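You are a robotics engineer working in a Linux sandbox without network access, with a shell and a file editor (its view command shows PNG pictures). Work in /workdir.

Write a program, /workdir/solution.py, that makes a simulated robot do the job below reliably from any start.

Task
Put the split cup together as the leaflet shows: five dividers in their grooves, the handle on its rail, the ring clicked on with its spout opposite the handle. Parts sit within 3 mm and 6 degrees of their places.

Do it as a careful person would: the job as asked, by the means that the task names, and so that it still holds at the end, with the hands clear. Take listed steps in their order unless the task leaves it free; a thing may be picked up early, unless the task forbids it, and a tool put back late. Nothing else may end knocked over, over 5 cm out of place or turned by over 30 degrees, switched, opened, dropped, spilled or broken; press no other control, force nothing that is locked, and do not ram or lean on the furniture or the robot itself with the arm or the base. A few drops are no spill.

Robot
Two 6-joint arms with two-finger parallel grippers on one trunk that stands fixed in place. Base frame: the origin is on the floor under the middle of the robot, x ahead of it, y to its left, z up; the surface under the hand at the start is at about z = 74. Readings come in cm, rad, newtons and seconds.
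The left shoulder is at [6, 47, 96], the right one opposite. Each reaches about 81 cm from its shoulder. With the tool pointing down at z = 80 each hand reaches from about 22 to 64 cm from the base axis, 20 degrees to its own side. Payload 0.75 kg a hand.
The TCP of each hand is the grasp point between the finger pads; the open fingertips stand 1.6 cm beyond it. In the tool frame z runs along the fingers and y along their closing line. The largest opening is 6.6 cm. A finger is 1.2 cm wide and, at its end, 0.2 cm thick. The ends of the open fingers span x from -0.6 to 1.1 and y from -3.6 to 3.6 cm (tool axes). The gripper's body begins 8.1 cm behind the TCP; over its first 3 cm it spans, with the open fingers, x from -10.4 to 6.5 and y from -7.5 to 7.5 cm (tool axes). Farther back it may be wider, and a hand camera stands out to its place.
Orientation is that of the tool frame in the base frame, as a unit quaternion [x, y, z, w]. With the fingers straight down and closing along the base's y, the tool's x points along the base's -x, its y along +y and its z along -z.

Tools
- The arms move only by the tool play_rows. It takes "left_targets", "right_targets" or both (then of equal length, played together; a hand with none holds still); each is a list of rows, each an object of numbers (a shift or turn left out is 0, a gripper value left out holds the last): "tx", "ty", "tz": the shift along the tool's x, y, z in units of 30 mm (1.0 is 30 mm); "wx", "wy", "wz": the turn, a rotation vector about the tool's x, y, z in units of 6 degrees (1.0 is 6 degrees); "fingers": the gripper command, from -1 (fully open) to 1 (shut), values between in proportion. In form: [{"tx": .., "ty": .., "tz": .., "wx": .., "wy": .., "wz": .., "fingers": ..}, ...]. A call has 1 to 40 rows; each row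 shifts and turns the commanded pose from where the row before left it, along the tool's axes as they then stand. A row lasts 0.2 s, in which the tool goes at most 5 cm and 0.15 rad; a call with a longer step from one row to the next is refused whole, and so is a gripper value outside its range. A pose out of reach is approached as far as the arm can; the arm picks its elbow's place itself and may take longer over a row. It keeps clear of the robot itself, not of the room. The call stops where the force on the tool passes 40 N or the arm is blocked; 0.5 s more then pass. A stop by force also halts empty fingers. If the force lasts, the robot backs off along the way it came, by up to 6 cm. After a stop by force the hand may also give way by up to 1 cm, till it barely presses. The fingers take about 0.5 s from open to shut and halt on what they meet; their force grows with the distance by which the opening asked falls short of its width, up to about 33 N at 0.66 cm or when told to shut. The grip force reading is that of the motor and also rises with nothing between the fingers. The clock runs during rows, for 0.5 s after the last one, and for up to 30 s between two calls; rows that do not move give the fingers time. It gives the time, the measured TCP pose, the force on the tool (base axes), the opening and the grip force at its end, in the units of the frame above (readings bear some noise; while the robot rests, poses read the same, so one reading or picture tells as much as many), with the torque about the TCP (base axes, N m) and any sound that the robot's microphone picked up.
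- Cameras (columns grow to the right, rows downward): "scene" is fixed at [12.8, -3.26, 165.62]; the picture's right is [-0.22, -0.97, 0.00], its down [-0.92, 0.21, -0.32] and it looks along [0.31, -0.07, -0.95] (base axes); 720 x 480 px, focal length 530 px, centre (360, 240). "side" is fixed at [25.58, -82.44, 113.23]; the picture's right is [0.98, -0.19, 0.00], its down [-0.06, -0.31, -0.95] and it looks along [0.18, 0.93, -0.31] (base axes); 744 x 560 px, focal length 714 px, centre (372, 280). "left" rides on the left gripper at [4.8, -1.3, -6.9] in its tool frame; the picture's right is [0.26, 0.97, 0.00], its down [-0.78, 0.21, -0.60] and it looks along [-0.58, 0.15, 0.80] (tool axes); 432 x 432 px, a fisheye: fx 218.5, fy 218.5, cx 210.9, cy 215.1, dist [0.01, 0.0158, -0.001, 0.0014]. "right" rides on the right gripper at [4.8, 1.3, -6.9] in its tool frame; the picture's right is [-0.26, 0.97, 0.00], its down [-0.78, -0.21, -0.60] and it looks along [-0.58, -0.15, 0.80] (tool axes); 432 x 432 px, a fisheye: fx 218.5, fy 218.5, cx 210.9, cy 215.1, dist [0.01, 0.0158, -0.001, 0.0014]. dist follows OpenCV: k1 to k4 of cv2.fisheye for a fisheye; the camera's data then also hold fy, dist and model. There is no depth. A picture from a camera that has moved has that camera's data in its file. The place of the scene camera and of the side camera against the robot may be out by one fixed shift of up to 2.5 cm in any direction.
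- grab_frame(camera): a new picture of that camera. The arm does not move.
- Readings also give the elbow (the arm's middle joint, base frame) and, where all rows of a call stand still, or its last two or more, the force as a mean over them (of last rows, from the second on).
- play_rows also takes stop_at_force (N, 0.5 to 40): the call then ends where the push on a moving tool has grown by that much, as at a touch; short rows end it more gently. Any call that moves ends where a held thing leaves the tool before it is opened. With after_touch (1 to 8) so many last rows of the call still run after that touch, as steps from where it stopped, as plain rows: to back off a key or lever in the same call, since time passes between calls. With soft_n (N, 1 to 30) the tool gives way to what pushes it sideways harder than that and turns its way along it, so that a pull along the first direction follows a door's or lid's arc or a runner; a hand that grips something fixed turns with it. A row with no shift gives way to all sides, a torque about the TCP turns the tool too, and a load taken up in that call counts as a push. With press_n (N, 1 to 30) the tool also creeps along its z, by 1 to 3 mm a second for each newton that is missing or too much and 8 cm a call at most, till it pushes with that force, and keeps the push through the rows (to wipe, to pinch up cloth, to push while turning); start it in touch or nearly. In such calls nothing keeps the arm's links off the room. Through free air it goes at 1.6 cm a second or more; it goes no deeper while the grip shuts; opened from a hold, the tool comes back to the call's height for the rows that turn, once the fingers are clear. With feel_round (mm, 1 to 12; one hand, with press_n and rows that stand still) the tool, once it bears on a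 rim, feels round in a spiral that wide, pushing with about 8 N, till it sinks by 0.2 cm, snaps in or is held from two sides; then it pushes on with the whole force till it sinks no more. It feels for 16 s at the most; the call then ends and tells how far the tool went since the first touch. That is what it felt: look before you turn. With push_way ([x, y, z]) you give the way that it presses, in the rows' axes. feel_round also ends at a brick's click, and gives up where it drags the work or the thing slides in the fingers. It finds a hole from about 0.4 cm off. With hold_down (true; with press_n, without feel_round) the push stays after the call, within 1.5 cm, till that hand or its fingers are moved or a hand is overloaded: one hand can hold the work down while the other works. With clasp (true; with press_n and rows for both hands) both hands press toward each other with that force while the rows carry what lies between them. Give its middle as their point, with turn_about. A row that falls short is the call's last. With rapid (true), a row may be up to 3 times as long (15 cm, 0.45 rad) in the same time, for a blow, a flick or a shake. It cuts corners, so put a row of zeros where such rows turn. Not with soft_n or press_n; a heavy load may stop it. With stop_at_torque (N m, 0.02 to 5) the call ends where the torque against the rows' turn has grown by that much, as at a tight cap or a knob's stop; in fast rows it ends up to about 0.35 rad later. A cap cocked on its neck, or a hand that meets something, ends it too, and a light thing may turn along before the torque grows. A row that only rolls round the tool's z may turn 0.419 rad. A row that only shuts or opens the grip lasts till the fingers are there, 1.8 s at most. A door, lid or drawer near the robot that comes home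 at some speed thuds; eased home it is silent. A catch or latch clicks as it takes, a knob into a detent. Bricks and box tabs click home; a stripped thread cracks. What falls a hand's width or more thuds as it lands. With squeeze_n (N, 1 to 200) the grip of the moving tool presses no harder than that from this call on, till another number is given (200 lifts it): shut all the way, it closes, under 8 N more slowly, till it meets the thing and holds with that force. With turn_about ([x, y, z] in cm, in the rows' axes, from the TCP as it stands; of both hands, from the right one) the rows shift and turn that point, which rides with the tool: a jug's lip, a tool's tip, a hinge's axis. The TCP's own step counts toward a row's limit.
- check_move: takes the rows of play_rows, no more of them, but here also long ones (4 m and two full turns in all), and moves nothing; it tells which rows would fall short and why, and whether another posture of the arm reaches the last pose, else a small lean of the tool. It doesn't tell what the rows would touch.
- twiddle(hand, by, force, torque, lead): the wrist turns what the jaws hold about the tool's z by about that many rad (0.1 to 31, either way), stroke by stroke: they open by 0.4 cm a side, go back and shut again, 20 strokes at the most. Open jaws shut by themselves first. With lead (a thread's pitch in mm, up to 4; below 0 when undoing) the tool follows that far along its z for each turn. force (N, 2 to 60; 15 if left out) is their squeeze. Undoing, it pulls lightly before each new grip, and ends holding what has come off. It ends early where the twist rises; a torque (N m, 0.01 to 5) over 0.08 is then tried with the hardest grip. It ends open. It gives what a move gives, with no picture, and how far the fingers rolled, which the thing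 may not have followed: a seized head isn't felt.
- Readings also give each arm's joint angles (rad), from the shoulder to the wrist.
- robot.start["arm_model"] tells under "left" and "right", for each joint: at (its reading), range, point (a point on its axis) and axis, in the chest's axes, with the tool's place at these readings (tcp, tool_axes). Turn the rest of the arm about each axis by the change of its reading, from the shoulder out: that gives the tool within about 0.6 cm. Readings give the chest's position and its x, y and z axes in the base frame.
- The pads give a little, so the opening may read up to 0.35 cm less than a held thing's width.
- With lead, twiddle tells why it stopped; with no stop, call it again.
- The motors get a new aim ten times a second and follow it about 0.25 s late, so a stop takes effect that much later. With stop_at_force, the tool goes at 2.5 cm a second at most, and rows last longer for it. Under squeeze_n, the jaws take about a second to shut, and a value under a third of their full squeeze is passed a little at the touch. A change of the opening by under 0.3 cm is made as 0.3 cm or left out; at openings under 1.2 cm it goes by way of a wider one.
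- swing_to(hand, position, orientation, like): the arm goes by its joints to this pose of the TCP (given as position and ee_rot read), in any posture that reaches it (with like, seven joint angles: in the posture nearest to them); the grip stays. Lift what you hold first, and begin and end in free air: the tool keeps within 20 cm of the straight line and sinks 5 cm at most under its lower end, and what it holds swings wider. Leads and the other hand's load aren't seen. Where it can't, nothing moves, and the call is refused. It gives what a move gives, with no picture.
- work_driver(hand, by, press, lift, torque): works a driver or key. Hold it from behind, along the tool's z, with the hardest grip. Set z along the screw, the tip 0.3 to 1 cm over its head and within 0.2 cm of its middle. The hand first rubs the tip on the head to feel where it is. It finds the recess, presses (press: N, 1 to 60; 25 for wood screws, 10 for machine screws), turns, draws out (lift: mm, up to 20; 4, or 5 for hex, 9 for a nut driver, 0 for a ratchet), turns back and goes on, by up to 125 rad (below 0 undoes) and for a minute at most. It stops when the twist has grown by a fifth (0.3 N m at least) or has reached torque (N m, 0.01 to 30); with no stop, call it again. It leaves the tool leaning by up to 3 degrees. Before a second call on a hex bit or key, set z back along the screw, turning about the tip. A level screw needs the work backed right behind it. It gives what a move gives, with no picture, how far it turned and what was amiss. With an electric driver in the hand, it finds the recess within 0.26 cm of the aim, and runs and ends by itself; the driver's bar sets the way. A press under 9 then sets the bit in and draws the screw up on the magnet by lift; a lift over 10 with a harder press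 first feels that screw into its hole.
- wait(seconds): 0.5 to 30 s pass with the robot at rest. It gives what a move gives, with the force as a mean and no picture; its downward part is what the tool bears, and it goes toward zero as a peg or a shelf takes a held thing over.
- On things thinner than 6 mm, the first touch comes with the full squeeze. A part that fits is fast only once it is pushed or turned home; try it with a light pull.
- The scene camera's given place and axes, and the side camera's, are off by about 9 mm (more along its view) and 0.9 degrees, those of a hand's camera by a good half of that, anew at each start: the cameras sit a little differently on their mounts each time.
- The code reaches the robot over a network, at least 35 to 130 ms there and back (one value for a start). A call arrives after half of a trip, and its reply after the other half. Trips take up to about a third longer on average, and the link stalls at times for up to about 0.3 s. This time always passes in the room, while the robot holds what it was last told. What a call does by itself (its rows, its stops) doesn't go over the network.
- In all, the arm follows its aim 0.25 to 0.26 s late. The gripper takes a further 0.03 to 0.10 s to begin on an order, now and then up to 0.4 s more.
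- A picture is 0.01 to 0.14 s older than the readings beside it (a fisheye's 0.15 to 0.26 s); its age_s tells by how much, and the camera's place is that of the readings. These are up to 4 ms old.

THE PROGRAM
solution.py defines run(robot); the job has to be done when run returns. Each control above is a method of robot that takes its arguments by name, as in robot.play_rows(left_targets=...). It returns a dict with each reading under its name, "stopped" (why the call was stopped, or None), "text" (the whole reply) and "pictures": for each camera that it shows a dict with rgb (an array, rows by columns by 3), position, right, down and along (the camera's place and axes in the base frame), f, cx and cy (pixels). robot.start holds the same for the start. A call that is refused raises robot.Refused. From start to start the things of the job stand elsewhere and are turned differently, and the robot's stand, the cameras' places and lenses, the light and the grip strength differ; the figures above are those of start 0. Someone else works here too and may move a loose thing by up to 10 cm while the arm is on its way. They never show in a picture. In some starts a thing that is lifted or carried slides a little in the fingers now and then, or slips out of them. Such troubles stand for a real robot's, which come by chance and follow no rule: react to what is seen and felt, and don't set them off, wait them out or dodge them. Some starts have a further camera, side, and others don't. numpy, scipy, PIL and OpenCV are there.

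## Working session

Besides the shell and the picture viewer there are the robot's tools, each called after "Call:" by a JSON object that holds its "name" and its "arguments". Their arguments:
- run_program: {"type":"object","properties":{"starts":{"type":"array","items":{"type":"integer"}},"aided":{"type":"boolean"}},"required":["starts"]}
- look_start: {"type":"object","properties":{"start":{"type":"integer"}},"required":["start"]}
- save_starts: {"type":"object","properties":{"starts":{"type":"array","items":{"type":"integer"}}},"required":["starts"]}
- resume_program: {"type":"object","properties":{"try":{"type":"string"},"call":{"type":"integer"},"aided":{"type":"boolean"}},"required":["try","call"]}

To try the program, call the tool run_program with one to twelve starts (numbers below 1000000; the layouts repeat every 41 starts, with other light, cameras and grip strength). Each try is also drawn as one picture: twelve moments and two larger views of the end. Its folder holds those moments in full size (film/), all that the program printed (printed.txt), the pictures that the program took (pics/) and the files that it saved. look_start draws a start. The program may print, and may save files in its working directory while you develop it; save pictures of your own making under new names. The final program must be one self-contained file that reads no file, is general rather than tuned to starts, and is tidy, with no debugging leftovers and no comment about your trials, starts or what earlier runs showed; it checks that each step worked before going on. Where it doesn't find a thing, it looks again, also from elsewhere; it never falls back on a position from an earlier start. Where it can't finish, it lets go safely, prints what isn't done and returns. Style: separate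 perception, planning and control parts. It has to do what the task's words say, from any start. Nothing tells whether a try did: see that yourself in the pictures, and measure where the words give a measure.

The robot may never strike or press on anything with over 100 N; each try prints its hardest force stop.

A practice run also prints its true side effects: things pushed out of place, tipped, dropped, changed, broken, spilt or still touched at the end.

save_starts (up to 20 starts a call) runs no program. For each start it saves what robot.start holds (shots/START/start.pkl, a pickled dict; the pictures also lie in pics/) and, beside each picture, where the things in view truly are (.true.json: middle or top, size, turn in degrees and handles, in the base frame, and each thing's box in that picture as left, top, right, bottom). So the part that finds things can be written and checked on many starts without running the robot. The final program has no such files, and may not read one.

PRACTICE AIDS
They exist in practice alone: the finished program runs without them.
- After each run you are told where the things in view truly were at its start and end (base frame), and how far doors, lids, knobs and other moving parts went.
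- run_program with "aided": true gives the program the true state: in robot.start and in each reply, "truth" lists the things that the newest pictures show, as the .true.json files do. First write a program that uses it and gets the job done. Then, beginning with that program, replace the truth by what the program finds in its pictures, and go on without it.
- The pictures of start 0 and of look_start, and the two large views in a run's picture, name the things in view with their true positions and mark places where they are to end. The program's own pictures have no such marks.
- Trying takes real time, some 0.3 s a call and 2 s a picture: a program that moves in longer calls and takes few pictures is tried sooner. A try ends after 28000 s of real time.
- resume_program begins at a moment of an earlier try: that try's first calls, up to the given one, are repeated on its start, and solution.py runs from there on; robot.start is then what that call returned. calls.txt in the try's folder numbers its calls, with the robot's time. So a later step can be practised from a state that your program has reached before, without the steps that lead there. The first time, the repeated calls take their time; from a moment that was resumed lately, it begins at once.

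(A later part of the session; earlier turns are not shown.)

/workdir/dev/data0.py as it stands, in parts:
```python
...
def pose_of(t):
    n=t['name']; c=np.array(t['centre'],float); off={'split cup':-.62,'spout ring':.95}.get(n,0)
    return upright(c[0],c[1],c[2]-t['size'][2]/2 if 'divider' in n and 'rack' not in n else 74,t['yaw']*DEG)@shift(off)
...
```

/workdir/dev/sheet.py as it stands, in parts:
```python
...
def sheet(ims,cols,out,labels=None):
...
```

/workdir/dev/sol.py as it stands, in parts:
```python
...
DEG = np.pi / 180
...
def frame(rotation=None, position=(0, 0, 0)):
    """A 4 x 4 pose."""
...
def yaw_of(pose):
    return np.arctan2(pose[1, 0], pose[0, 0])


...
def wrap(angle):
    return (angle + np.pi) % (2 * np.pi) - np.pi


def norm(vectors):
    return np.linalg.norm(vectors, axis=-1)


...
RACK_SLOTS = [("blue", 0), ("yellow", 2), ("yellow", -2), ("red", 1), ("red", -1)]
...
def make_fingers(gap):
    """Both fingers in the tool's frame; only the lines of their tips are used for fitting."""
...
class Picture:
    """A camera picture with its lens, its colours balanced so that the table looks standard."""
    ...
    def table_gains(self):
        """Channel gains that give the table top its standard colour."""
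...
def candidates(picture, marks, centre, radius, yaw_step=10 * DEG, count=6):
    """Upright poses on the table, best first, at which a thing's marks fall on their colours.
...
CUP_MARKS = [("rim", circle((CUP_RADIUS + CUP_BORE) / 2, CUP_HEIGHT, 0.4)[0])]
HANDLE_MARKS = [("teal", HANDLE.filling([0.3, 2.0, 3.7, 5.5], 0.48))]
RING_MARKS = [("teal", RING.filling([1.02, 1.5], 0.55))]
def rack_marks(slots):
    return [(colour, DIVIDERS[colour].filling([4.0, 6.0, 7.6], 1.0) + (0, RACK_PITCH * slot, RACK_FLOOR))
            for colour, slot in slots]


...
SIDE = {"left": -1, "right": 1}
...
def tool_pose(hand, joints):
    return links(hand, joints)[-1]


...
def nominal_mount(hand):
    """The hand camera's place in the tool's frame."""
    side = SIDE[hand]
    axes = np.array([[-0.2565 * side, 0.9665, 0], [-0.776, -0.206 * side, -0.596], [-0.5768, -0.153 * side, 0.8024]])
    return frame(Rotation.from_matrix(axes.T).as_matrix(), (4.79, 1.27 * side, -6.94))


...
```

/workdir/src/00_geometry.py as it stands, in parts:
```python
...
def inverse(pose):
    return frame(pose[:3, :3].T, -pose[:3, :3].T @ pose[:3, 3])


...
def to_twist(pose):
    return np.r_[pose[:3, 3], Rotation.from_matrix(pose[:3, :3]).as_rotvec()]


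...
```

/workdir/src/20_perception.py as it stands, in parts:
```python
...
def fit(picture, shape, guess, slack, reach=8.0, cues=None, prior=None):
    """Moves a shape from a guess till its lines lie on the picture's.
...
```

```bash
cd /workdir; cat src/30_kinematics.py src/50_control.py; cat dev/build.py dev/h_data.py dev/viz.py dev/sheet.py dev/data0.py
```

```text
# ======================================================================================
# Arm model and estimation
# ======================================================================================

SIDE = {"left": -1, "right": 1}
UPPER_ARM, FOREARM, HAND_LENGTH = np.array([6.0, 0, 30.0]), 30.0, 19.97
JOINT_LOW = np.array([-3.054, -1.815, 0.035, -3.054, -1.833, -3.054])
JOINT_HIGH = np.array([3.054, 1.222, 3.107, 3.054, 2.199, 3.054])
POINTING_DOWN = frame(np.diag([-1.0, 1, -1]))


def shoulder(hand):
    return np.array([6.0, -47.0 * SIDE[hand], 96.0])


def links(hand, joints):
    """The frames after each joint, and last the tool's."""
    side = SIDE[hand]
    axes = (side * Z, Y, Y, side * Z, Y, side * Z)
    arms = (shoulder(hand), (0, 0, 0), UPPER_ARM, FOREARM * Z, (0, 0, 0), (0, 0, 0))
    frames = [np.eye(4)]
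    for rotation, arm in zip(Rotation.from_rotvec(np.array(axes) * joints[:, None]).as_matrix(), arms):
        frames.append(frames[-1] @ frame(rotation, arm))
    return frames[1:] + [frames[-1] @ shift(z=HAND_LENGTH)]


def tool_pose(hand, joints):
    return links(hand, joints)[-1]


def joints_for(hand, pose):
    """Joint angles, elbow up, for a pose of the tool; a pose too far off gives a straight elbow."""
    side, upper = SIDE[hand], norm(UPPER_ARM)
    wrist = pose[:3, 3] - HAND_LENGTH * pose[:3, 2] - shoulder(hand)
    kink = np.arctan2(UPPER_ARM[0], UPPER_ARM[2])
    bend = np.arccos(np.clip((wrist @ wrist - upper ** 2 - FOREARM ** 2) / (2 * upper * FOREARM), -1, 1))
    azimuth = np.arctan2(wrist[1], wrist[0])
    lift = np.arctan2(norm(wrist[:2]), wrist[2]) - np.arctan2(FOREARM * np.sin(bend), upper + FOREARM * np.cos(bend))
    rest = (turn(Z, azimuth) @ turn(Y, lift + bend))[:3, :3].T @ pose[:3, :3]
    return np.array([side * azimuth, lift - kink, bend + kink, side * np.arctan2(rest[1, 2], rest[0, 2]),
                     np.arccos(np.clip(rest[2, 2], -1, 1)), side * np.arctan2(rest[2, 1], -rest[2, 0])])


def nominal_mount(hand):
    """The hand camera's place in the tool's frame."""
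    side = SIDE[hand]
    axes = np.array([[-0.2565 * side, 0.9665, 0], [-0.776, -0.206 * side, -0.596], [-0.5768, -0.153 * side, 0.8024]])
    return frame(Rotation.from_matrix(axes.T).as_matrix(), (4.79, 1.27 * side, -6.94))


def reading_error(hand, joints, errors):
    """True minus read joint angles: fixed offsets, and sag under the hand's weight."""
    frames = links(hand, joints)
    weight_at = apply(frames[5], 8 * Z)
    axes = (frames[1][:3, 1], frames[2][:3, 1], SIDE[hand] * frames[3][:3, 2], frames[4][:3, 1])
    torques = [np.cross(Z, weight_at - joint[:3, 3]) @ axis / 30 for joint, axis in zip(frames[1:], axes)]
    return errors[:6] + np.r_[0, errors[6:] * torques, 0]


class Estimator:
    """A Kalman filter over the reading errors of both arms and the poses of the things."""

    ERROR_SPREAD = np.array([0.025, 0.03, 0.03, 0.06, 0.06, 0.06, 0.015, 0.02, 0.02, 0.02])
    FIT_FLOOR = np.array([0.03, 0.03, 0.03, 0.006, 0.006, 0.004])

    def __init__(self, things):
        self.errors = {hand: np.zeros(10) for hand in SIDE}
        self.mounts = {hand: nominal_mount(hand) for hand in SIDE}
        self.last_joints = {}
        sizes = [(hand, 10) for hand in SIDE] + [(thing, 6) for thing in things]
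        ends = np.cumsum([size for _, size in sizes])
        self.slots = {key: np.arange(end - size, end) for (key, size), end in zip(sizes, ends)}
        self.things = things
        self.covariance = np.diag(np.r_[self.ERROR_SPREAD, self.ERROR_SPREAD, np.ones(6 * len(things))] ** 2)

    def true_pose(self, hand, joints, errors=None):
        """Where the tool truly is at these readings."""
        return tool_pose(hand, joints + reading_error(hand, joints, self.errors[hand] if errors is None else errors))

    def readings_for(self, hand, pose):
        """The joint readings at which the tool truly has this pose."""
        joints = wanted = joints_for(hand, pose)
        for _ in range(3):
            joints = wanted - reading_error(hand, joints, self.errors[hand])
        return joints

    def put(self, thing, pose, spread):
        """Forgets what was known of a thing's pose."""
        slot = self.slots[thing]
        thing.pose = pose
        self.covariance[slot, :] = self.covariance[:, slot] = 0
        self.covariance[slot, slot] = np.square(spread)

    def loosen(self, thing, distance, angle):
        """Allows for the thing having slid on the table."""
        slot = self.slots[thing]
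        self.covariance[slot, slot] += np.square([distance, distance, 0, 0, 0, angle])

    def moved_to(self, hand, joints):
        """What the model leaves out grows with the way that the arm has come."""
        way = np.abs(joints - self.last_joints.get(hand, joints))
        slot = self.slots[hand][:6]
        self.covariance[slot, slot] += (0.0002 + np.array([1, 1, 1, 2, 2, 2]) * 0.002 * min(norm(way), 1.5)) ** 2
        self.last_joints[hand] = joints

    def _linearised(self, hand, joints, thing):
        """The thing's pivot as the camera should see it, and how that varies with the state."""
        def seen(errors):
            return inverse(self.true_pose(hand, joints, errors) @ self.mounts[hand]) @ thing.pose @ shift(*thing.shape.pivot)

        expected, slope = seen(self.errors[hand]), np.zeros((6, len(self.covariance)))
        slope[:, self.slots[thing]] = np.eye(6)
        for column, change in zip(self.slots[hand], 1e-5 * np.eye(10)):
            slope[:, column] = to_twist(inverse(expected) @ seen(self.errors[hand] + change)) / 1e-5
        return expected, slope

    def doubt(self, hand, joints, thing):
        """Standard deviations of the thing's pose relative to the hand."""
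        slope = self._linearised(hand, joints, thing)[1]
        return np.sqrt(np.diag(slope @ self.covariance @ slope.T))

    def observe(self, hand, joints, thing, found):
        """Takes in a fit from the hand's camera."""
        noise = np.linalg.inv(found.information + 1e-4 * np.eye(6)) + np.diag(self.FIT_FLOOR ** 2)
        taken = np.zeros(len(self.covariance))
        for attempt in range(4):
            expected, slope = self._linearised(hand, joints, thing)
            surprise = to_twist(inverse(expected) @ found.pose @ shift(*thing.shape.pivot)) + slope @ taken
            spread = slope @ self.covariance @ slope.T + noise
            if attempt == 0 and surprise @ np.linalg.solve(spread, surprise) > 40:
                self.loosen(thing, norm(surprise[:2]), abs(surprise[5]))
                continue
            gain = self.covariance @ slope.T @ np.linalg.inv(spread)
            self._correct(gain @ surprise - taken)
            taken = gain @ surprise
        self.covariance -= gain @ spread @ gain.T

    def _correct(self, step):
        for hand in SIDE:
            self.errors[hand] += step[self.slots[hand]]
        for thing in self.things:
            pivot = shift(*thing.shape.pivot)
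            thing.pose = thing.pose @ pivot @ from_twist(step[self.slots[thing]]) @ inverse(pivot)


# ======================================================================================
# Control
# ======================================================================================

FRICTION = np.array([0.005, 0.014, 0.007, 0.002, 0.003, 0.007])    # how far each joint trails its command
MAX_GAP = 6.6


class Trouble(Exception):
    """A step didn't work out."""


def between(start, end, share):
    """A pose on the straight way from one pose to another."""
    rotation = Rotation.from_rotvec(share * to_twist(inverse(start) @ end)[3:]).as_matrix()
    return frame(start[:3, :3] @ rotation, start[:3, 3] + share * (end[:3, 3] - start[:3, 3]))


def pace(start, end, speed):
    """How many rows a move takes at this many cm a row."""
    twist = to_twist(inverse(start) @ end)
    return max(norm(twist[:3]) / speed, norm(twist[3:]) / min(0.14, 0.05 * speed))


class Arm:
    """Moves one arm through true poses, making up for its reading errors and its friction."""

    def __init__(self, robot, hand, estimator):
        self.robot, self.hand, self.estimator = robot, hand, estimator
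        self._read(robot.start)
        self.command = tool_pose(hand, self.joints)
        self.goal = self.joints         # the readings last aimed at
        self.ways = np.zeros(6)         # the direction in which each joint last turned
        self.load, self.grip = None, np.eye(4)      # the thing held, and its pose in the tool's frame
        self.sounds = ""

    def _read(self, reply):
        self.joints = np.delete(reply[self.hand + "_joint angles"], 2)
        self.gap = reply[self.hand + "_finger_gap"]
        self.force = np.array(reply[self.hand + "_ft_force"])
        self.reply = reply

    @property
    def pose(self):
        return self.estimator.true_pose(self.hand, self.joints)

    @property
    def aim(self):
        return self.estimator.true_pose(self.hand, self.goal)

    def _play(self, rows, **options):
        """Plays rows; tells whether all of them ran."""
        for first in range(0, len(rows), 40):
            self._read(self.robot.play_rows(**{self.hand + "_targets": rows[first:first + 40]}, **options))
            self.sounds += str(self.reply.get("sound", ""))
            if self.reply["stopped"]:
                self.command, self.goal = tool_pose(self.hand, self.joints), self.joints
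                return False
        return True

    def _command(self, joint_commands, rest=1):
        rows = []
        for joints in joint_commands:
            start, end = self.command, tool_pose(self.hand, joints)
            count = max(1, int(np.ceil(pace(start, end, 4.5))))
            for step in range(1, count + 1):
                pose = between(start, end, step / count)
                twist = to_twist(inverse(self.command) @ pose) / np.repeat([3.0, 6 * DEG], 3)
                rows.append(dict(zip(("tx", "ty", "tz", "wx", "wy", "wz"), twist.tolist())))
                self.command = pose
        return self._play(rows + [{"tz": 0.0}] * rest)

    def follow(self, path):
        """Goes through these joint readings, one to a row."""
        commands = []
        for joints in path:
            change = joints - self.goal
            self.ways = np.where(np.abs(change) > 0.0004, np.sign(change), self.ways)
            self.goal = joints
            commands.append(joints + self.ways * FRICTION)
        return self._command(commands)

    def line(self, start, end, speed):
        count = max(1, int(np.ceil(pace(start, end, speed))))
        return [self.estimator.readings_for(self.hand, between(start, end, step / count)) for step in range(1, count + 1)]

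    def glide(self, pose, speed=1.0):
        """A straight move."""
        return self.follow(self.line(self.aim, pose, speed))

    def take_stock(self, trust=1.0):
        """After a move through free air: the command has drifted by as much as the arm has missed its goal."""
        self.command = tool_pose(self.hand, self.goal + self.ways * FRICTION + trust * (self.joints - self.goal))

    def settle(self, pose, onward=-Z, tolerance=0.08):
        """Comes to rest on a nearby pose, with the joints' play taken up for a move in the onward direction."""
        self.goal = self.estimator.readings_for(self.hand, pose)
        ahead = self.estimator.readings_for(self.hand, shift(*onward) @ pose) - self.goal
        self.ways = np.where(ahead < -0.0004, -1.0, 1.0)
        end, back = self.goal + self.ways * FRICTION, self.ways * (2 * FRICTION + 0.009)
        for trust in (1.0, 0.8, 0.6, 0.6):
            if not self._command([end - share * back for share in (1, 1, 0.5, 0.2, 0.07, 0)]):
                return False
            self.take_stock(trust)
            if norm((self.pose - pose)[:3, 3] * [1, 1, 0.5]) < tolerance:
                break
        return True

    def open_to(self, gap):
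        fingers = float(np.clip(1 - 2 * gap / MAX_GAP, -1, 1))
        self._play([{"fingers": fingers}, {"fingers": fingers}])

    def rest(self):
        self._read(self.robot.wait(seconds=0.5))


import glob,sys
def source(upto='99'):
    return ''.join(open(f).read() for f in sorted(glob.glob('/workdir/src/*.py')) if f.split('/')[-1][:2]<=upto)
if __name__=='__main__':
    s=source().rstrip()+'\n'
    open('/workdir/dev/sol.py','w').write(s)
    if len(sys.argv)>1:
        if sys.argv[1]=='final': open('/workdir/solution.py','w').write(s)
        else: open('/workdir/solution.py','w').write(s+'\n\n'+open('/workdir/dev/'+sys.argv[1]).read())
import pickle
def tool_at(position, heading, pitch=0.0):
    return upright(*position, heading) @ POINTING_DOWN @ turn(Y, pitch)
def pose_of(t):
    n=t['name']; c=np.array(t['centre'],float); off={'split cup':-.62,'spout ring':.95}.get(n,0)
    return upright(c[0],c[1],74,t['yaw']*DEG)@shift(off)
def run(robot):
    est=Estimator([]); A={h:Arm(robot,h,est) for h in SIDE}; log=[]
    def jgo(a,P):
        q=joints_for(a.hand,P); q0=a.goal; n=int(np.ceil(abs(q-q0).max()/.09))+2; a.follow([q0+(q-q0)*k/n for k in range(1,n+1)]); a.take_stock()
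    def snap(cam,tag):
        g=robot.grab_frame(camera=cam); log.append(dict(tag=tag,cam=cam,pic=g['pictures'][cam],q=A[cam].joints if cam in A else None,truth=g.get('truth'))); return g
    park={h:tool_at((32,-42*SIDE[h],104),35*DEG*SIDE[h],-10*DEG) for h in SIDE}
    for h in SIDE: jgo(A[h],park[h])
    for h in SIDE: snap(h,'park')
    tr={t['name']:t for t in snap('scene','scene')['truth']}
    def view(h,c,d,z,tag,heading=None,pitch=0,side=0):
        v=np.array(c[:2])-shoulder(h)[:2]; hd=np.arctan2(v[1],v[0]) if heading is None else heading
        for pt in np.arange(pitch,-45,-5):
            R=tool_at((0,0,0),hd,pt*DEG); cam=np.r_[c[:2],z]+apply(turn(Z,hd),[-d,side,0]); P=shift(*(cam-apply(R,nominal_mount(h)[:3,3])))@R
            if joints_for(h,P)[2]>.55: jgo(A[h],P); A[h].rest(); snap(h,tag); return
    near=lambda c:min(SIDE,key=lambda h:norm(np.array(c[:2])-shoulder(h)[:2]))
    for h in SIDE:
        c=pose_of(tr['split cup'])[:3,3]
        if near(c)==h:
            for d,s in ((2,0),(9,0),(3,7),(3,-7),(-2,0)): view(h,c,d,98,'cup',side=s)
        for n in ('cup handle','spout ring'):
            c=tr[n]['centre']
            if near(c)==h: view(h,c,7,97,n); view(h,c,5,93.5,n)
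        if h=='left':
            t=tr['divider rack']; view(h,t['centre'],11,99,'rack',t['yaw']*DEG,-20); view(h,t['centre'],7.5,92,'rack',t['yaw']*DEG,-22,side=1.3)
        jgo(A[h],park[h])
    pickle.dump((log,tr),open('log.pkl','wb'))
import cv2,numpy as np
from sheet import sheet
import sol
def draw(pic,items,k=3,box=None,cues=None):
    """items: (shape,pose) outlines"""
    im=np.clip(pic.rgb,0,255).astype(np.uint8); im=cv2.resize(im,None,fx=k,fy=k,interpolation=cv2.INTER_CUBIC); allp=[]
    for shape,pose in items:
        for c in (cues or sol.outline_cues)(pic,shape,pose,2.0):
            hit=((c.scores>.2)&(abs(c.offsets)<1.2)).any(1)
            for (x,y),h in zip(c.lines.pixels,hit): cv2.circle(im,(int(((x+.5)*k-.5)*8),int(((y+.5)*k-.5)*8)),8,(255,255,255) if h else (255,0,255),-1,cv2.LINE_AA,3)
            allp.append(c.lines.pixels)
    if box=='auto' or isinstance(box,int):
        c=np.vstack(allp+[np.zeros((0,2))]); c=(c.min(0)+c.max(0))/2 if len(c) else np.array([216,216]); w=box
        x=int(np.clip(c[0],w,pic.rgb.shape[1]-w)); y=int(np.clip(c[1],w,pic.rgb.shape[0]-w)); box=(x-w,y-w,x+w,y+w)
    if box: im=im[box[1]*k:box[3]*k,box[0]*k:box[2]*k]
    return im
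import sys,pickle,numpy as np,cv2
def sheet(ims,cols,out,labels=None):
    h=max(i.shape[0] for i in ims); w=max(i.shape[1] for i in ims)
    rows=(len(ims)+cols-1)//cols
    S=np.zeros((rows*h,cols*w,3),np.uint8)
    for k,i in enumerate(ims):
        i=np.ascontiguousarray(i).copy()
        if labels: cv2.putText(i,str(labels[k]),(4,16),0,0.55,(255,255,0),1,cv2.LINE_AA)
        S[k//cols*h:k//cols*h+i.shape[0],k%cols*w:k%cols*w+i.shape[1]]=i
    cv2.imwrite(out,S[...,::-1])
if __name__=='__main__':
    L=pickle.load(open(sys.argv[1],'rb')); idx=eval(sys.argv[2]); cols=int(sys.argv[3]); k=float(sys.argv[4])
    box=eval(sys.argv[6]) if len(sys.argv)>6 else None
    ims=[]
    for i in idx:
        im=L[i]['pic']['rgb']
        if box: im=im[box[1]:box[3],box[0]:box[2]]
        ims.append(cv2.resize(im,None,fx=k,fy=k,interpolation=cv2.INTER_CUBIC))
    sheet(ims,cols,sys.argv[5],[f"{i} {L[i]['tag']}" for i in idx])
"""cup views with calibrated mounts"""
import pickle,numpy as np
from sol import *
def pose_of(t):
    n=t['name']; c=np.array(t['centre'],float); off={'split cup':-.62,'spout ring':.95}.get(n,0)
    return upright(c[0],c[1],c[2]-t['size'][2]/2 if 'divider' in n and 'rack' not in n else 74,t['yaw']*DEG)@shift(off)
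OPEN=make_fingers(6.6)
def calib(h,ls):
    M=nominal_mount(h); fs=[]
    for l in ls:
        p=Picture(l['pic'],l['pose']@M); p=Picture(l['pic'],p.pose,p.table_gains()); fs.append(fit(p,OPEN,inverse(M),[.5,.5,.5,.01,.01,.01],reach=28))
    return inverse(max(fs,key=lambda f:f.support).pose)
def views(h,L,M):
    out=[]
    for l in L:
        p=Picture(l['pic'],l['pose']@M); p=Picture(l['pic'],p.pose,p.table_gains()); p.blockers=[(make_fingers(l['r'][h+'_finger_gap']) if l['r'][h+'_finger_gap']<6.5 else OPEN,inverse(M))]; p.read=l['pose']; out.append(p)
    return out
def sets():
    for st in (0,3,5,16):
        h,L,d,tr=pickle.load(open(f'../runs/006_start{st}/log.pkl','rb')); M=calib(h,L[:4])
        yield st,h,M,views(h,L,M),pose_of(tr['split cup']),pickle.load(open(f'cm{st}.pkl','rb'))
```

View /workdir/start0/pics/000_scene.png

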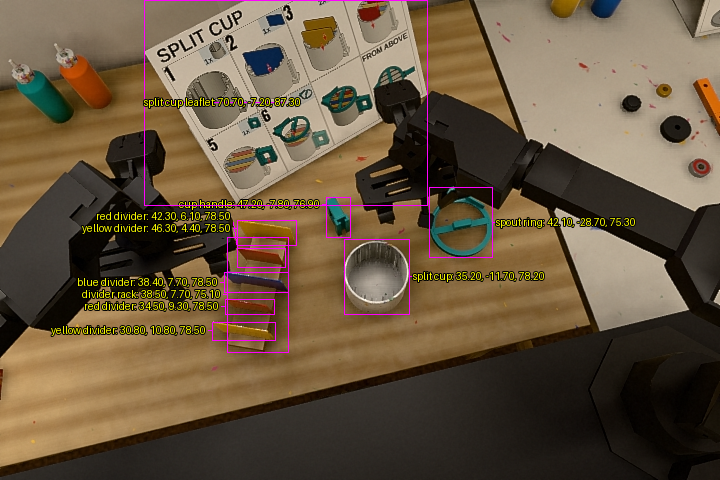

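View /workdir/start0/pics/000_side.png

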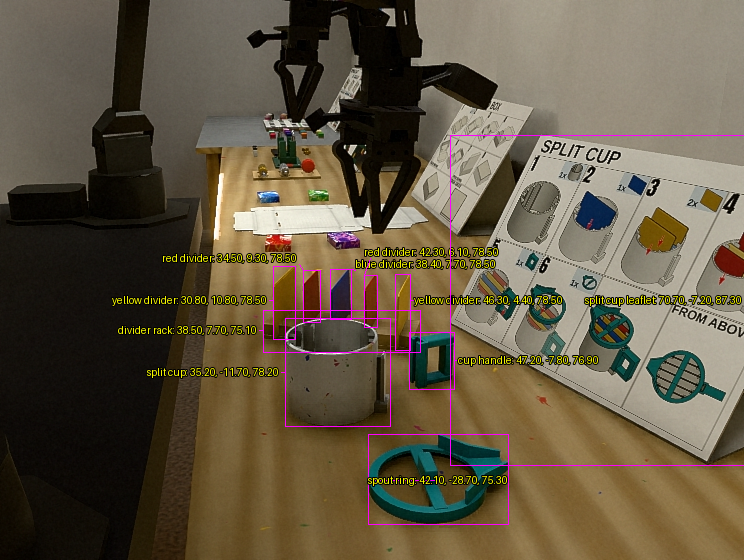

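```bash
cd /workdir; cat shots/0/pics/000_scene.true.json | python3 -m json.tool | tr -d ' \n' | head -c 4000; echo; ls runs; ls runs/011_start1
```

```text
{"time_s":0.0,"things":[{"name":"splitcup","centre":[35.2,-11.7,78.2],"size":[11.5,10.2,8.5],"yaw":-19.0,"tilt":0,"foot_top_z":[74.0,82.5],"box":[344,239,409,314]},{"name":"bluedivider","centre":[38.4,7.7,78.5],"size":[9.5,0.2,7.9],"yaw":-112.0,"tilt":2,"foot_top_z":[74.6,82.5],"box":[224,272,288,292]},{"name":"yellowdivider","centre":[46.3,4.4,78.5],"size":[8.8,0.2,7.9],"yaw":-112.0,"tilt":2,"foot_top_z":[74.6,82.5],"box":[237,220,296,245]},{"name":"yellowdivider","centre":[30.8,10.8,78.5],"size":[8.8,0.2,7.9],"yaw":-112.0,"tilt":2,"foot_top_z":[74.6,82.5],"box":[212,322,275,340]},{"name":"reddivider","centre":[34.5,9.3,78.5],"size":[6.6,0.2,7.9],"yaw":-112.0,"tilt":2,"foot_top_z":[74.6,82.5],"box":[225,299,274,314]},{"name":"reddivider","centre":[42.3,6.1,78.5],"size":[6.6,0.2,7.9],"yaw":-112.0,"tilt":2,"foot_top_z":[74.6,82.5],"box":[237,248,285,267]},{"name":"cuphandle","centre":[47.2,-7.8,76.9],"size":[5.0,2.4,5.8],"yaw":14.0,"tilt":0,"foot_top_z":[74.0,79.8],"box":[326,197,350,237]},{"name":"spoutring","centre":[42.1,-28.7,75.3],"size":[12.8,10.9,2.7],"yaw":179.0,"tilt":0,"foot_top_z":[74.0,76.7],"box":[429,187,492,257]},{"name":"dividerrack","centre":[38.5,7.7,75.1],"size":[6.0,21.0,2.2],"yaw":-112.0,"tilt":0,"foot_top_z":[74.0,76.2],"box":[227,237,288,352]},{"name":"splitcupleaflet","centre":[70.7,-7.2,87.3],"size":[42.0,19.3,26.5],"yaw":-70.0,"tilt":0,"foot_top_z":[74.0,100.5],"box":[144,0,427,205]}]}
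003_start0
004_start0
005_start0
006_start0
006_start16
006_start3
006_start5
007_start0
008_start0
009_start0
009_start3
010_start3
011_start1
011_start10
011_start11
011_start12
011_start2
011_start4
011_start6
011_start7
011_start8
011_start9
calls.txt
film
film.png
log.pkl
pics
printed.txt
solution.py
```

```bash
cd /workdir/dev; python3 build.py; cat > d11.py <<'E'
import pickle,glob,numpy as np,time
from sol import *
from data0 import pose_of
def load():
    for st in (1,2,4,6,7,8,10,11,12):
        log,tr=pickle.load(open(f'/workdir/runs/011_start{st}/log.pkl','rb')); yield st,log,tr
def cam_pose(d): return frame(np.array([d['right'],d['down'],d['along']]).T,d['position'])
def fixed(d):
    P=cam_pose(d); P[:3,:3]=Rotation.from_matrix(P[:3,:3]).as_matrix(); p=Picture(d,P); return Picture(d,P,p.table_gains())
E
cat > t1.py <<'E'
from d11 import *
from sheet import sheet
ims=[]
for st,log,tr in load():
    l=[l for l in log if l['tag']=='scene'][0]; p=fixed(l['pic']); ims.append(np.clip(p.rgb,0,255).astype(np.uint8))
    s=f'{st:2d}'
    for n,m,ys in (('split cup',CUP_MARKS,7),('cup handle',HANDLE_MARKS,15*DEG),('spout ring',RING_MARKS,15*DEG),('divider rack',rack_marks(RACK_SLOTS),5*DEG)):
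        t=time.time(); c=candidates(p,m,(42,-4),42,ys,count=3); T=pose_of(tr[n])
        print(st,n,' | '.join(f'{a:.2f} d{norm((P-T)[:2,3]):.1f} y{wrap(yaw_of(P)-yaw_of(T))/DEG:.0f}' for a,P in c),f'{time.time()-t:.1f}s')
sheet(ims,3,'../view/a.png')
E
python3 t1.py
```

```text
1 split cup 0.86 d1.5 y-155 | 0.74 d30.3 y-155 | 0.71 d37.6 y-155 0.1s
1 cup handle 0.85 d1.6 y4 | 0.80 d20.0 y34 | 0.80 d20.4 y-86 0.2s
1 spout ring 0.95 d1.6 y0 | 0.91 d1.6 y-180 | 0.73 d1.9 y-45 0.2s
1 divider rack 0.75 d1.9 y176 | 0.75 d1.9 y-4 | 0.60 d1.6 y171 0.8s
2 split cup 0.92 d1.6 y-23 | 0.72 d20.5 y-23 | 0.53 d30.4 y-23 0.1s
2 cup handle 0.91 d1.6 y-9 | 0.87 d1.7 y171 | 0.84 d9.8 y-174 0.2s
2 spout ring 0.89 d1.7 y-8 | 0.86 d1.7 y172 | 0.71 d1.7 y37 0.2s
2 divider rack 0.67 d1.8 y2 | 0.67 d1.8 y-178 | 0.49 d2.5 y177 0.6s
4 split cup 0.89 d1.0 y121 | 0.77 d30.6 y121 | 0.72 d34.8 y121 0.1s
4 cup handle 0.92 d0.6 y4 | 0.90 d0.6 y-176 | 0.79 d0.9 y139 0.2s
4 spout ring 0.95 d0.4 y1 | 0.91 d0.6 y-179 | 0.73 d0.6 y-134 0.2s
4 divider rack 0.60 d0.4 y178 | 0.60 d0.4 y-2 | 0.45 d2.9 y-177 0.6s
6 split cup 0.89 d1.7 y-69 | 0.83 d34.8 y-69 | 0.70 d20.7 y-69 0.1s
6 cup handle 1.00 d72.0 y14 | 1.00 d71.7 y-31 | 1.00 d71.5 y164 0.2s
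6 spout ring 0.91 d1.6 y5 | 0.88 d1.6 y-175 | 0.73 d1.6 y-40 0.2s
6 divider rack 0.68 d1.9 y-3 | 0.68 d1.9 y177 | 0.51 d1.4 y177 0.5s
7 split cup 0.92 d1.3 y-154 | 0.71 d28.1 y-154 | 0.69 d17.9 y-154 0.1s
7 cup handle 0.91 d1.2 y-3 | 0.87 d15.3 y-48 | 0.86 d1.4 y-168 0.1s
7 spout ring 0.94 d1.1 y-4 | 0.89 d1.3 y176 | 0.72 d1.3 y-139 0.1s
7 divider rack 0.72 d1.3 y1 | 0.72 d1.3 y-179 | 0.56 d2.3 y-4 0.5s
8 split cup 0.82 d1.2 y170 | 0.61 d35.8 y170 | 0.60 d36.3 y170 0.1s
8 cup handle 0.92 d1.6 y13 | 0.92 d1.4 y-167 | 0.86 d1.6 y148 0.1s
8 spout ring 0.91 d1.4 y6 | 0.87 d1.4 y-174 | 0.72 d1.4 y141 0.2s
8 divider rack 0.73 d1.1 y-3 | 0.73 d1.1 y177 | 0.58 d2.5 y-8 0.5s
10 split cup 0.91 d2.8 y133 | 0.64 d40.0 y133 | 0.62 d30.3 y133 0.1s
10 cup handle 0.93 d3.4 y-1 | 0.91 d13.0 y179 | 0.91 d11.8 y29 0.1s
10 spout ring 0.95 d2.9 y2 | 0.91 d2.9 y-178 | 0.73 d3.3 y-133 0.1s
10 divider rack 0.68 d3.1 y179 | 0.68 d3.1 y-1 | 0.50 d3.1 y-6 0.5s
11 split cup 0.91 d0.9 y-110 | 0.67 d30.9 y-110 | 0.66 d25.6 y-110 0.1s
11 cup handle 0.92 d1.0 y-5 | 0.88 d18.0 y145 | 0.88 d0.9 y-170 0.1s
11 spout ring 0.93 d0.4 y-8 | 0.89 d0.4 y172 | 0.75 d0.4 y-143 0.2s
11 divider rack 0.74 d1.1 y-2 | 0.74 d1.1 y178 | 0.63 d3.6 y-7 0.7s
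12 split cup 0.83 d0.9 y-175 | 0.73 d50.6 y-175 | 0.68 d31.4 y-175 0.1s
12 cup handle 0.93 d0.7 y-2 | 0.90 d0.6 y-167 | 0.89 d16.0 y13 0.2s
12 spout ring 0.96 d1.0 y1 | 0.92 d1.0 y-179 | 0.74 d1.0 y-44 0.2s
12 divider rack 0.86 d0.7 y-1 | 0.86 d0.7 y179 | 0.57 d2.3 y179 0.7s
```

View /workdir/view/a.png

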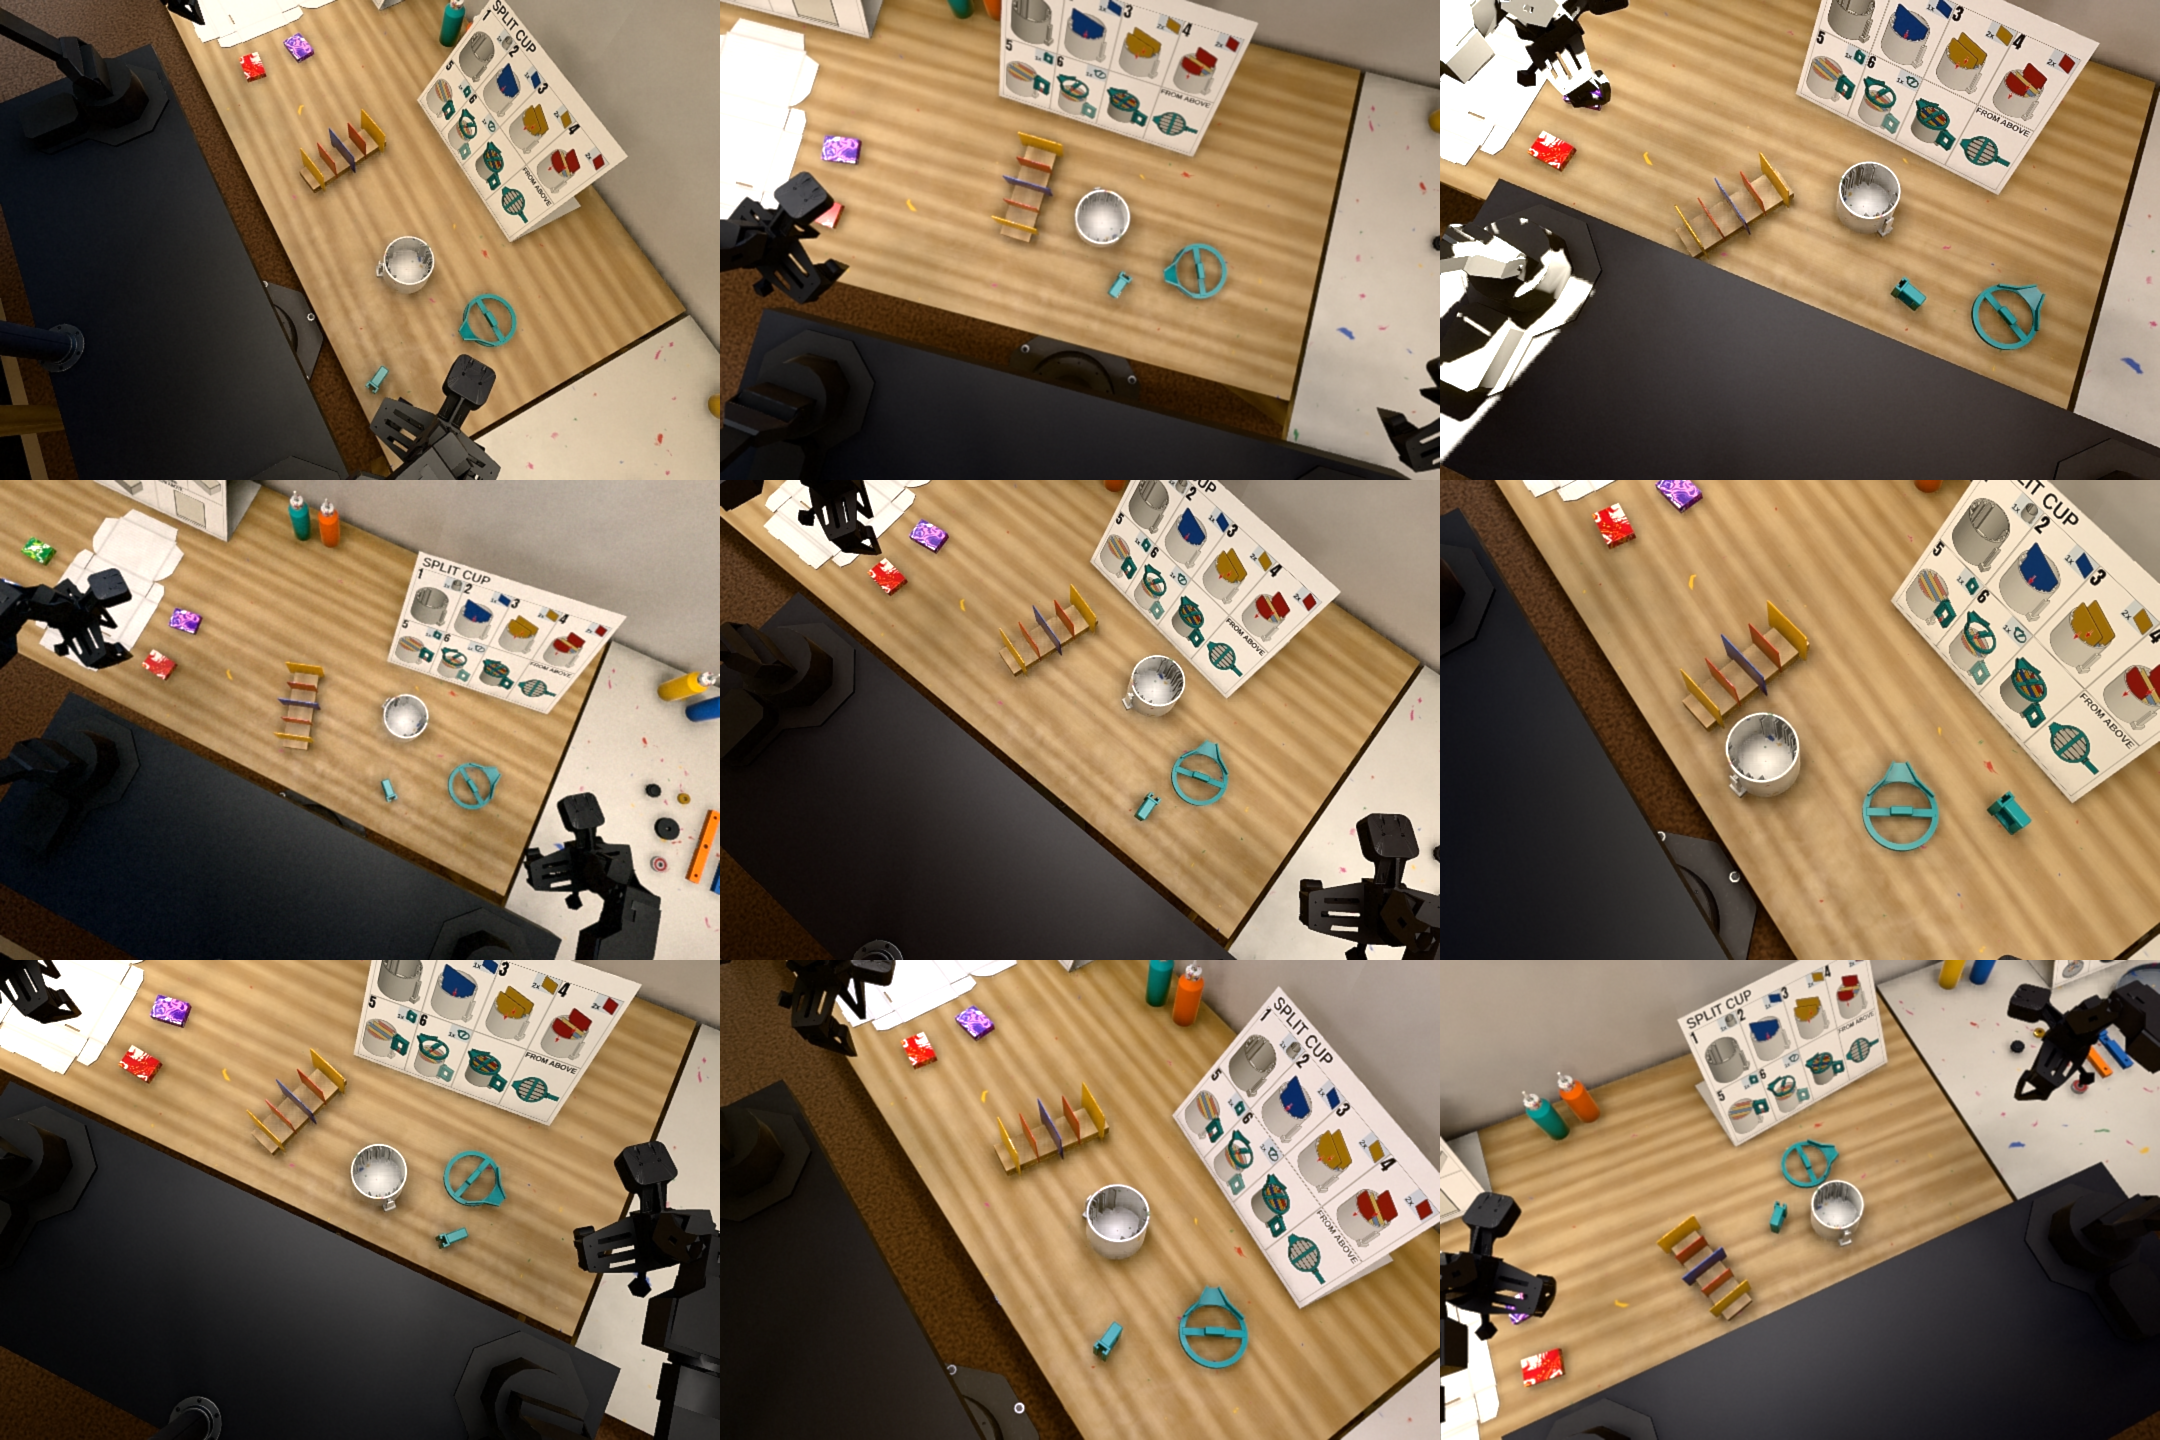

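```bash
cd /workdir/dev; cat > t2.py <<'E'
from d11 import *
from viz import draw
from sheet import sheet
OPEN=make_fingers(6.6)
class Thing:
    def __init__(s,name,shape,pose=None): s.name,s.shape,s.pose=name,shape,pose
def setup(log):
    M={};G={}
    for l in log:
        if l['tag']=='park':
            h=l['cam']; P=tool_pose(h,l['q'])@nominal_mount(h); G[h]=Picture(l['pic'],P).table_gains()
    for h in SIDE:
        fs=[fit(Picture(l['pic'],None,G[h]),OPEN,inverse(nominal_mount(h)),[.5,.5,.5,.01,.01,.01],reach=28) for l in log if l['cam']==h][:4]
        M[h]=inverse(max(fs,key=lambda f:f.support).pose)
        if __name__=='__main__': print(h,np.round(G[h],2),[round(f.support,2) for f in fs],np.round(np.std([to_twist(nominal_mount(h)@f.pose) for f in fs],0),3))
    return M,G
if __name__=='__main__':
  ims=[]
  for st,log,tr in load():
    print('start',st); M,G=setup(log)
    for l in log:
        if l['tag']=='park': ims.append(np.clip(Picture(l['pic'],None,G[l['cam']]).rgb,0,255).astype(np.uint8)[::2,::2])
  sheet(ims,6,'../view/a.png')
E
python3 t2.py
```

```text
start 1
left [1.21 1.11 1.09] [0.96, 0.92, 0.98] [0.001 0.    0.004 0.    0.    0.   ]
right [1.02 1.01 1.  ] [0.99, 0.99, 0.98, 1.0] [0.001 0.002 0.006 0.    0.001 0.   ]
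start 2
left [0.89 0.88 0.86] [0.99, 0.93, 0.96, 0.94] [0.    0.001 0.001 0.    0.    0.   ]
right [1.13 1.06 1.01] [0.98, 1.0, 0.99, 0.99] [0.001 0.001 0.002 0.    0.    0.   ]
start 4
left [0.99 1.01 1.02] [0.97, 0.99, 0.97, 0.97] [0.001 0.002 0.001 0.    0.    0.   ]
right [1.02 1.07 1.09] [0.99, 0.94, 0.98, 0.98] [0.001 0.001 0.004 0.    0.    0.   ]
start 6
left [1.13 1.09 1.06] [0.98, 0.94, 0.93] [0.001 0.    0.002 0.    0.001 0.   ]
right [1.04 0.98 0.97] [0.98, 0.96, 0.93, 0.99] [0.    0.001 0.001 0.    0.    0.   ]
start 7
left [0.89 0.86 0.82] [0.99, 0.82, 0.86] [0.002 0.003 0.007 0.    0.    0.   ]
right [1.16 1.2  1.21] [0.97, 0.98, 0.98, 1.0] [0.002 0.001 0.002 0.001 0.    0.   ]
start 8
left [0.95 0.96 0.9 ] [1.0, 0.95, 0.96] [0.001 0.002 0.001 0.    0.    0.   ]
right [1.14 1.07 1.  ] [0.98, 0.99, 0.99, 0.98] [0.001 0.001 0.002 0.    0.    0.   ]
start 10
left [0.98 0.92 0.86] [0.95, 0.76, 0.86] [0.    0.005 0.005 0.002 0.001 0.001]
right [1.3  1.22 1.17] [0.99, 0.97, 0.94, 0.9] [0.001 0.001 0.003 0.    0.    0.   ]
start 11
left [0.99 0.98 1.  ] [0.98, 0.98, 0.94, 0.96] [0.001 0.002 0.004 0.    0.    0.   ]
right [0.98 0.99 1.06] [0.96, 0.98, 0.99, 0.99] [0.001 0.001 0.003 0.    0.    0.   ]
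start 12
left [0.96 0.98 0.97] [0.99, 0.99, 1.0, 0.9] [0.001 0.002 0.002 0.    0.    0.   ]
right [1.06 1.05 0.98] [0.96, 1.0, 0.95, 0.91] [0.001 0.001 0.002 0.    0.001 0.   ]
```

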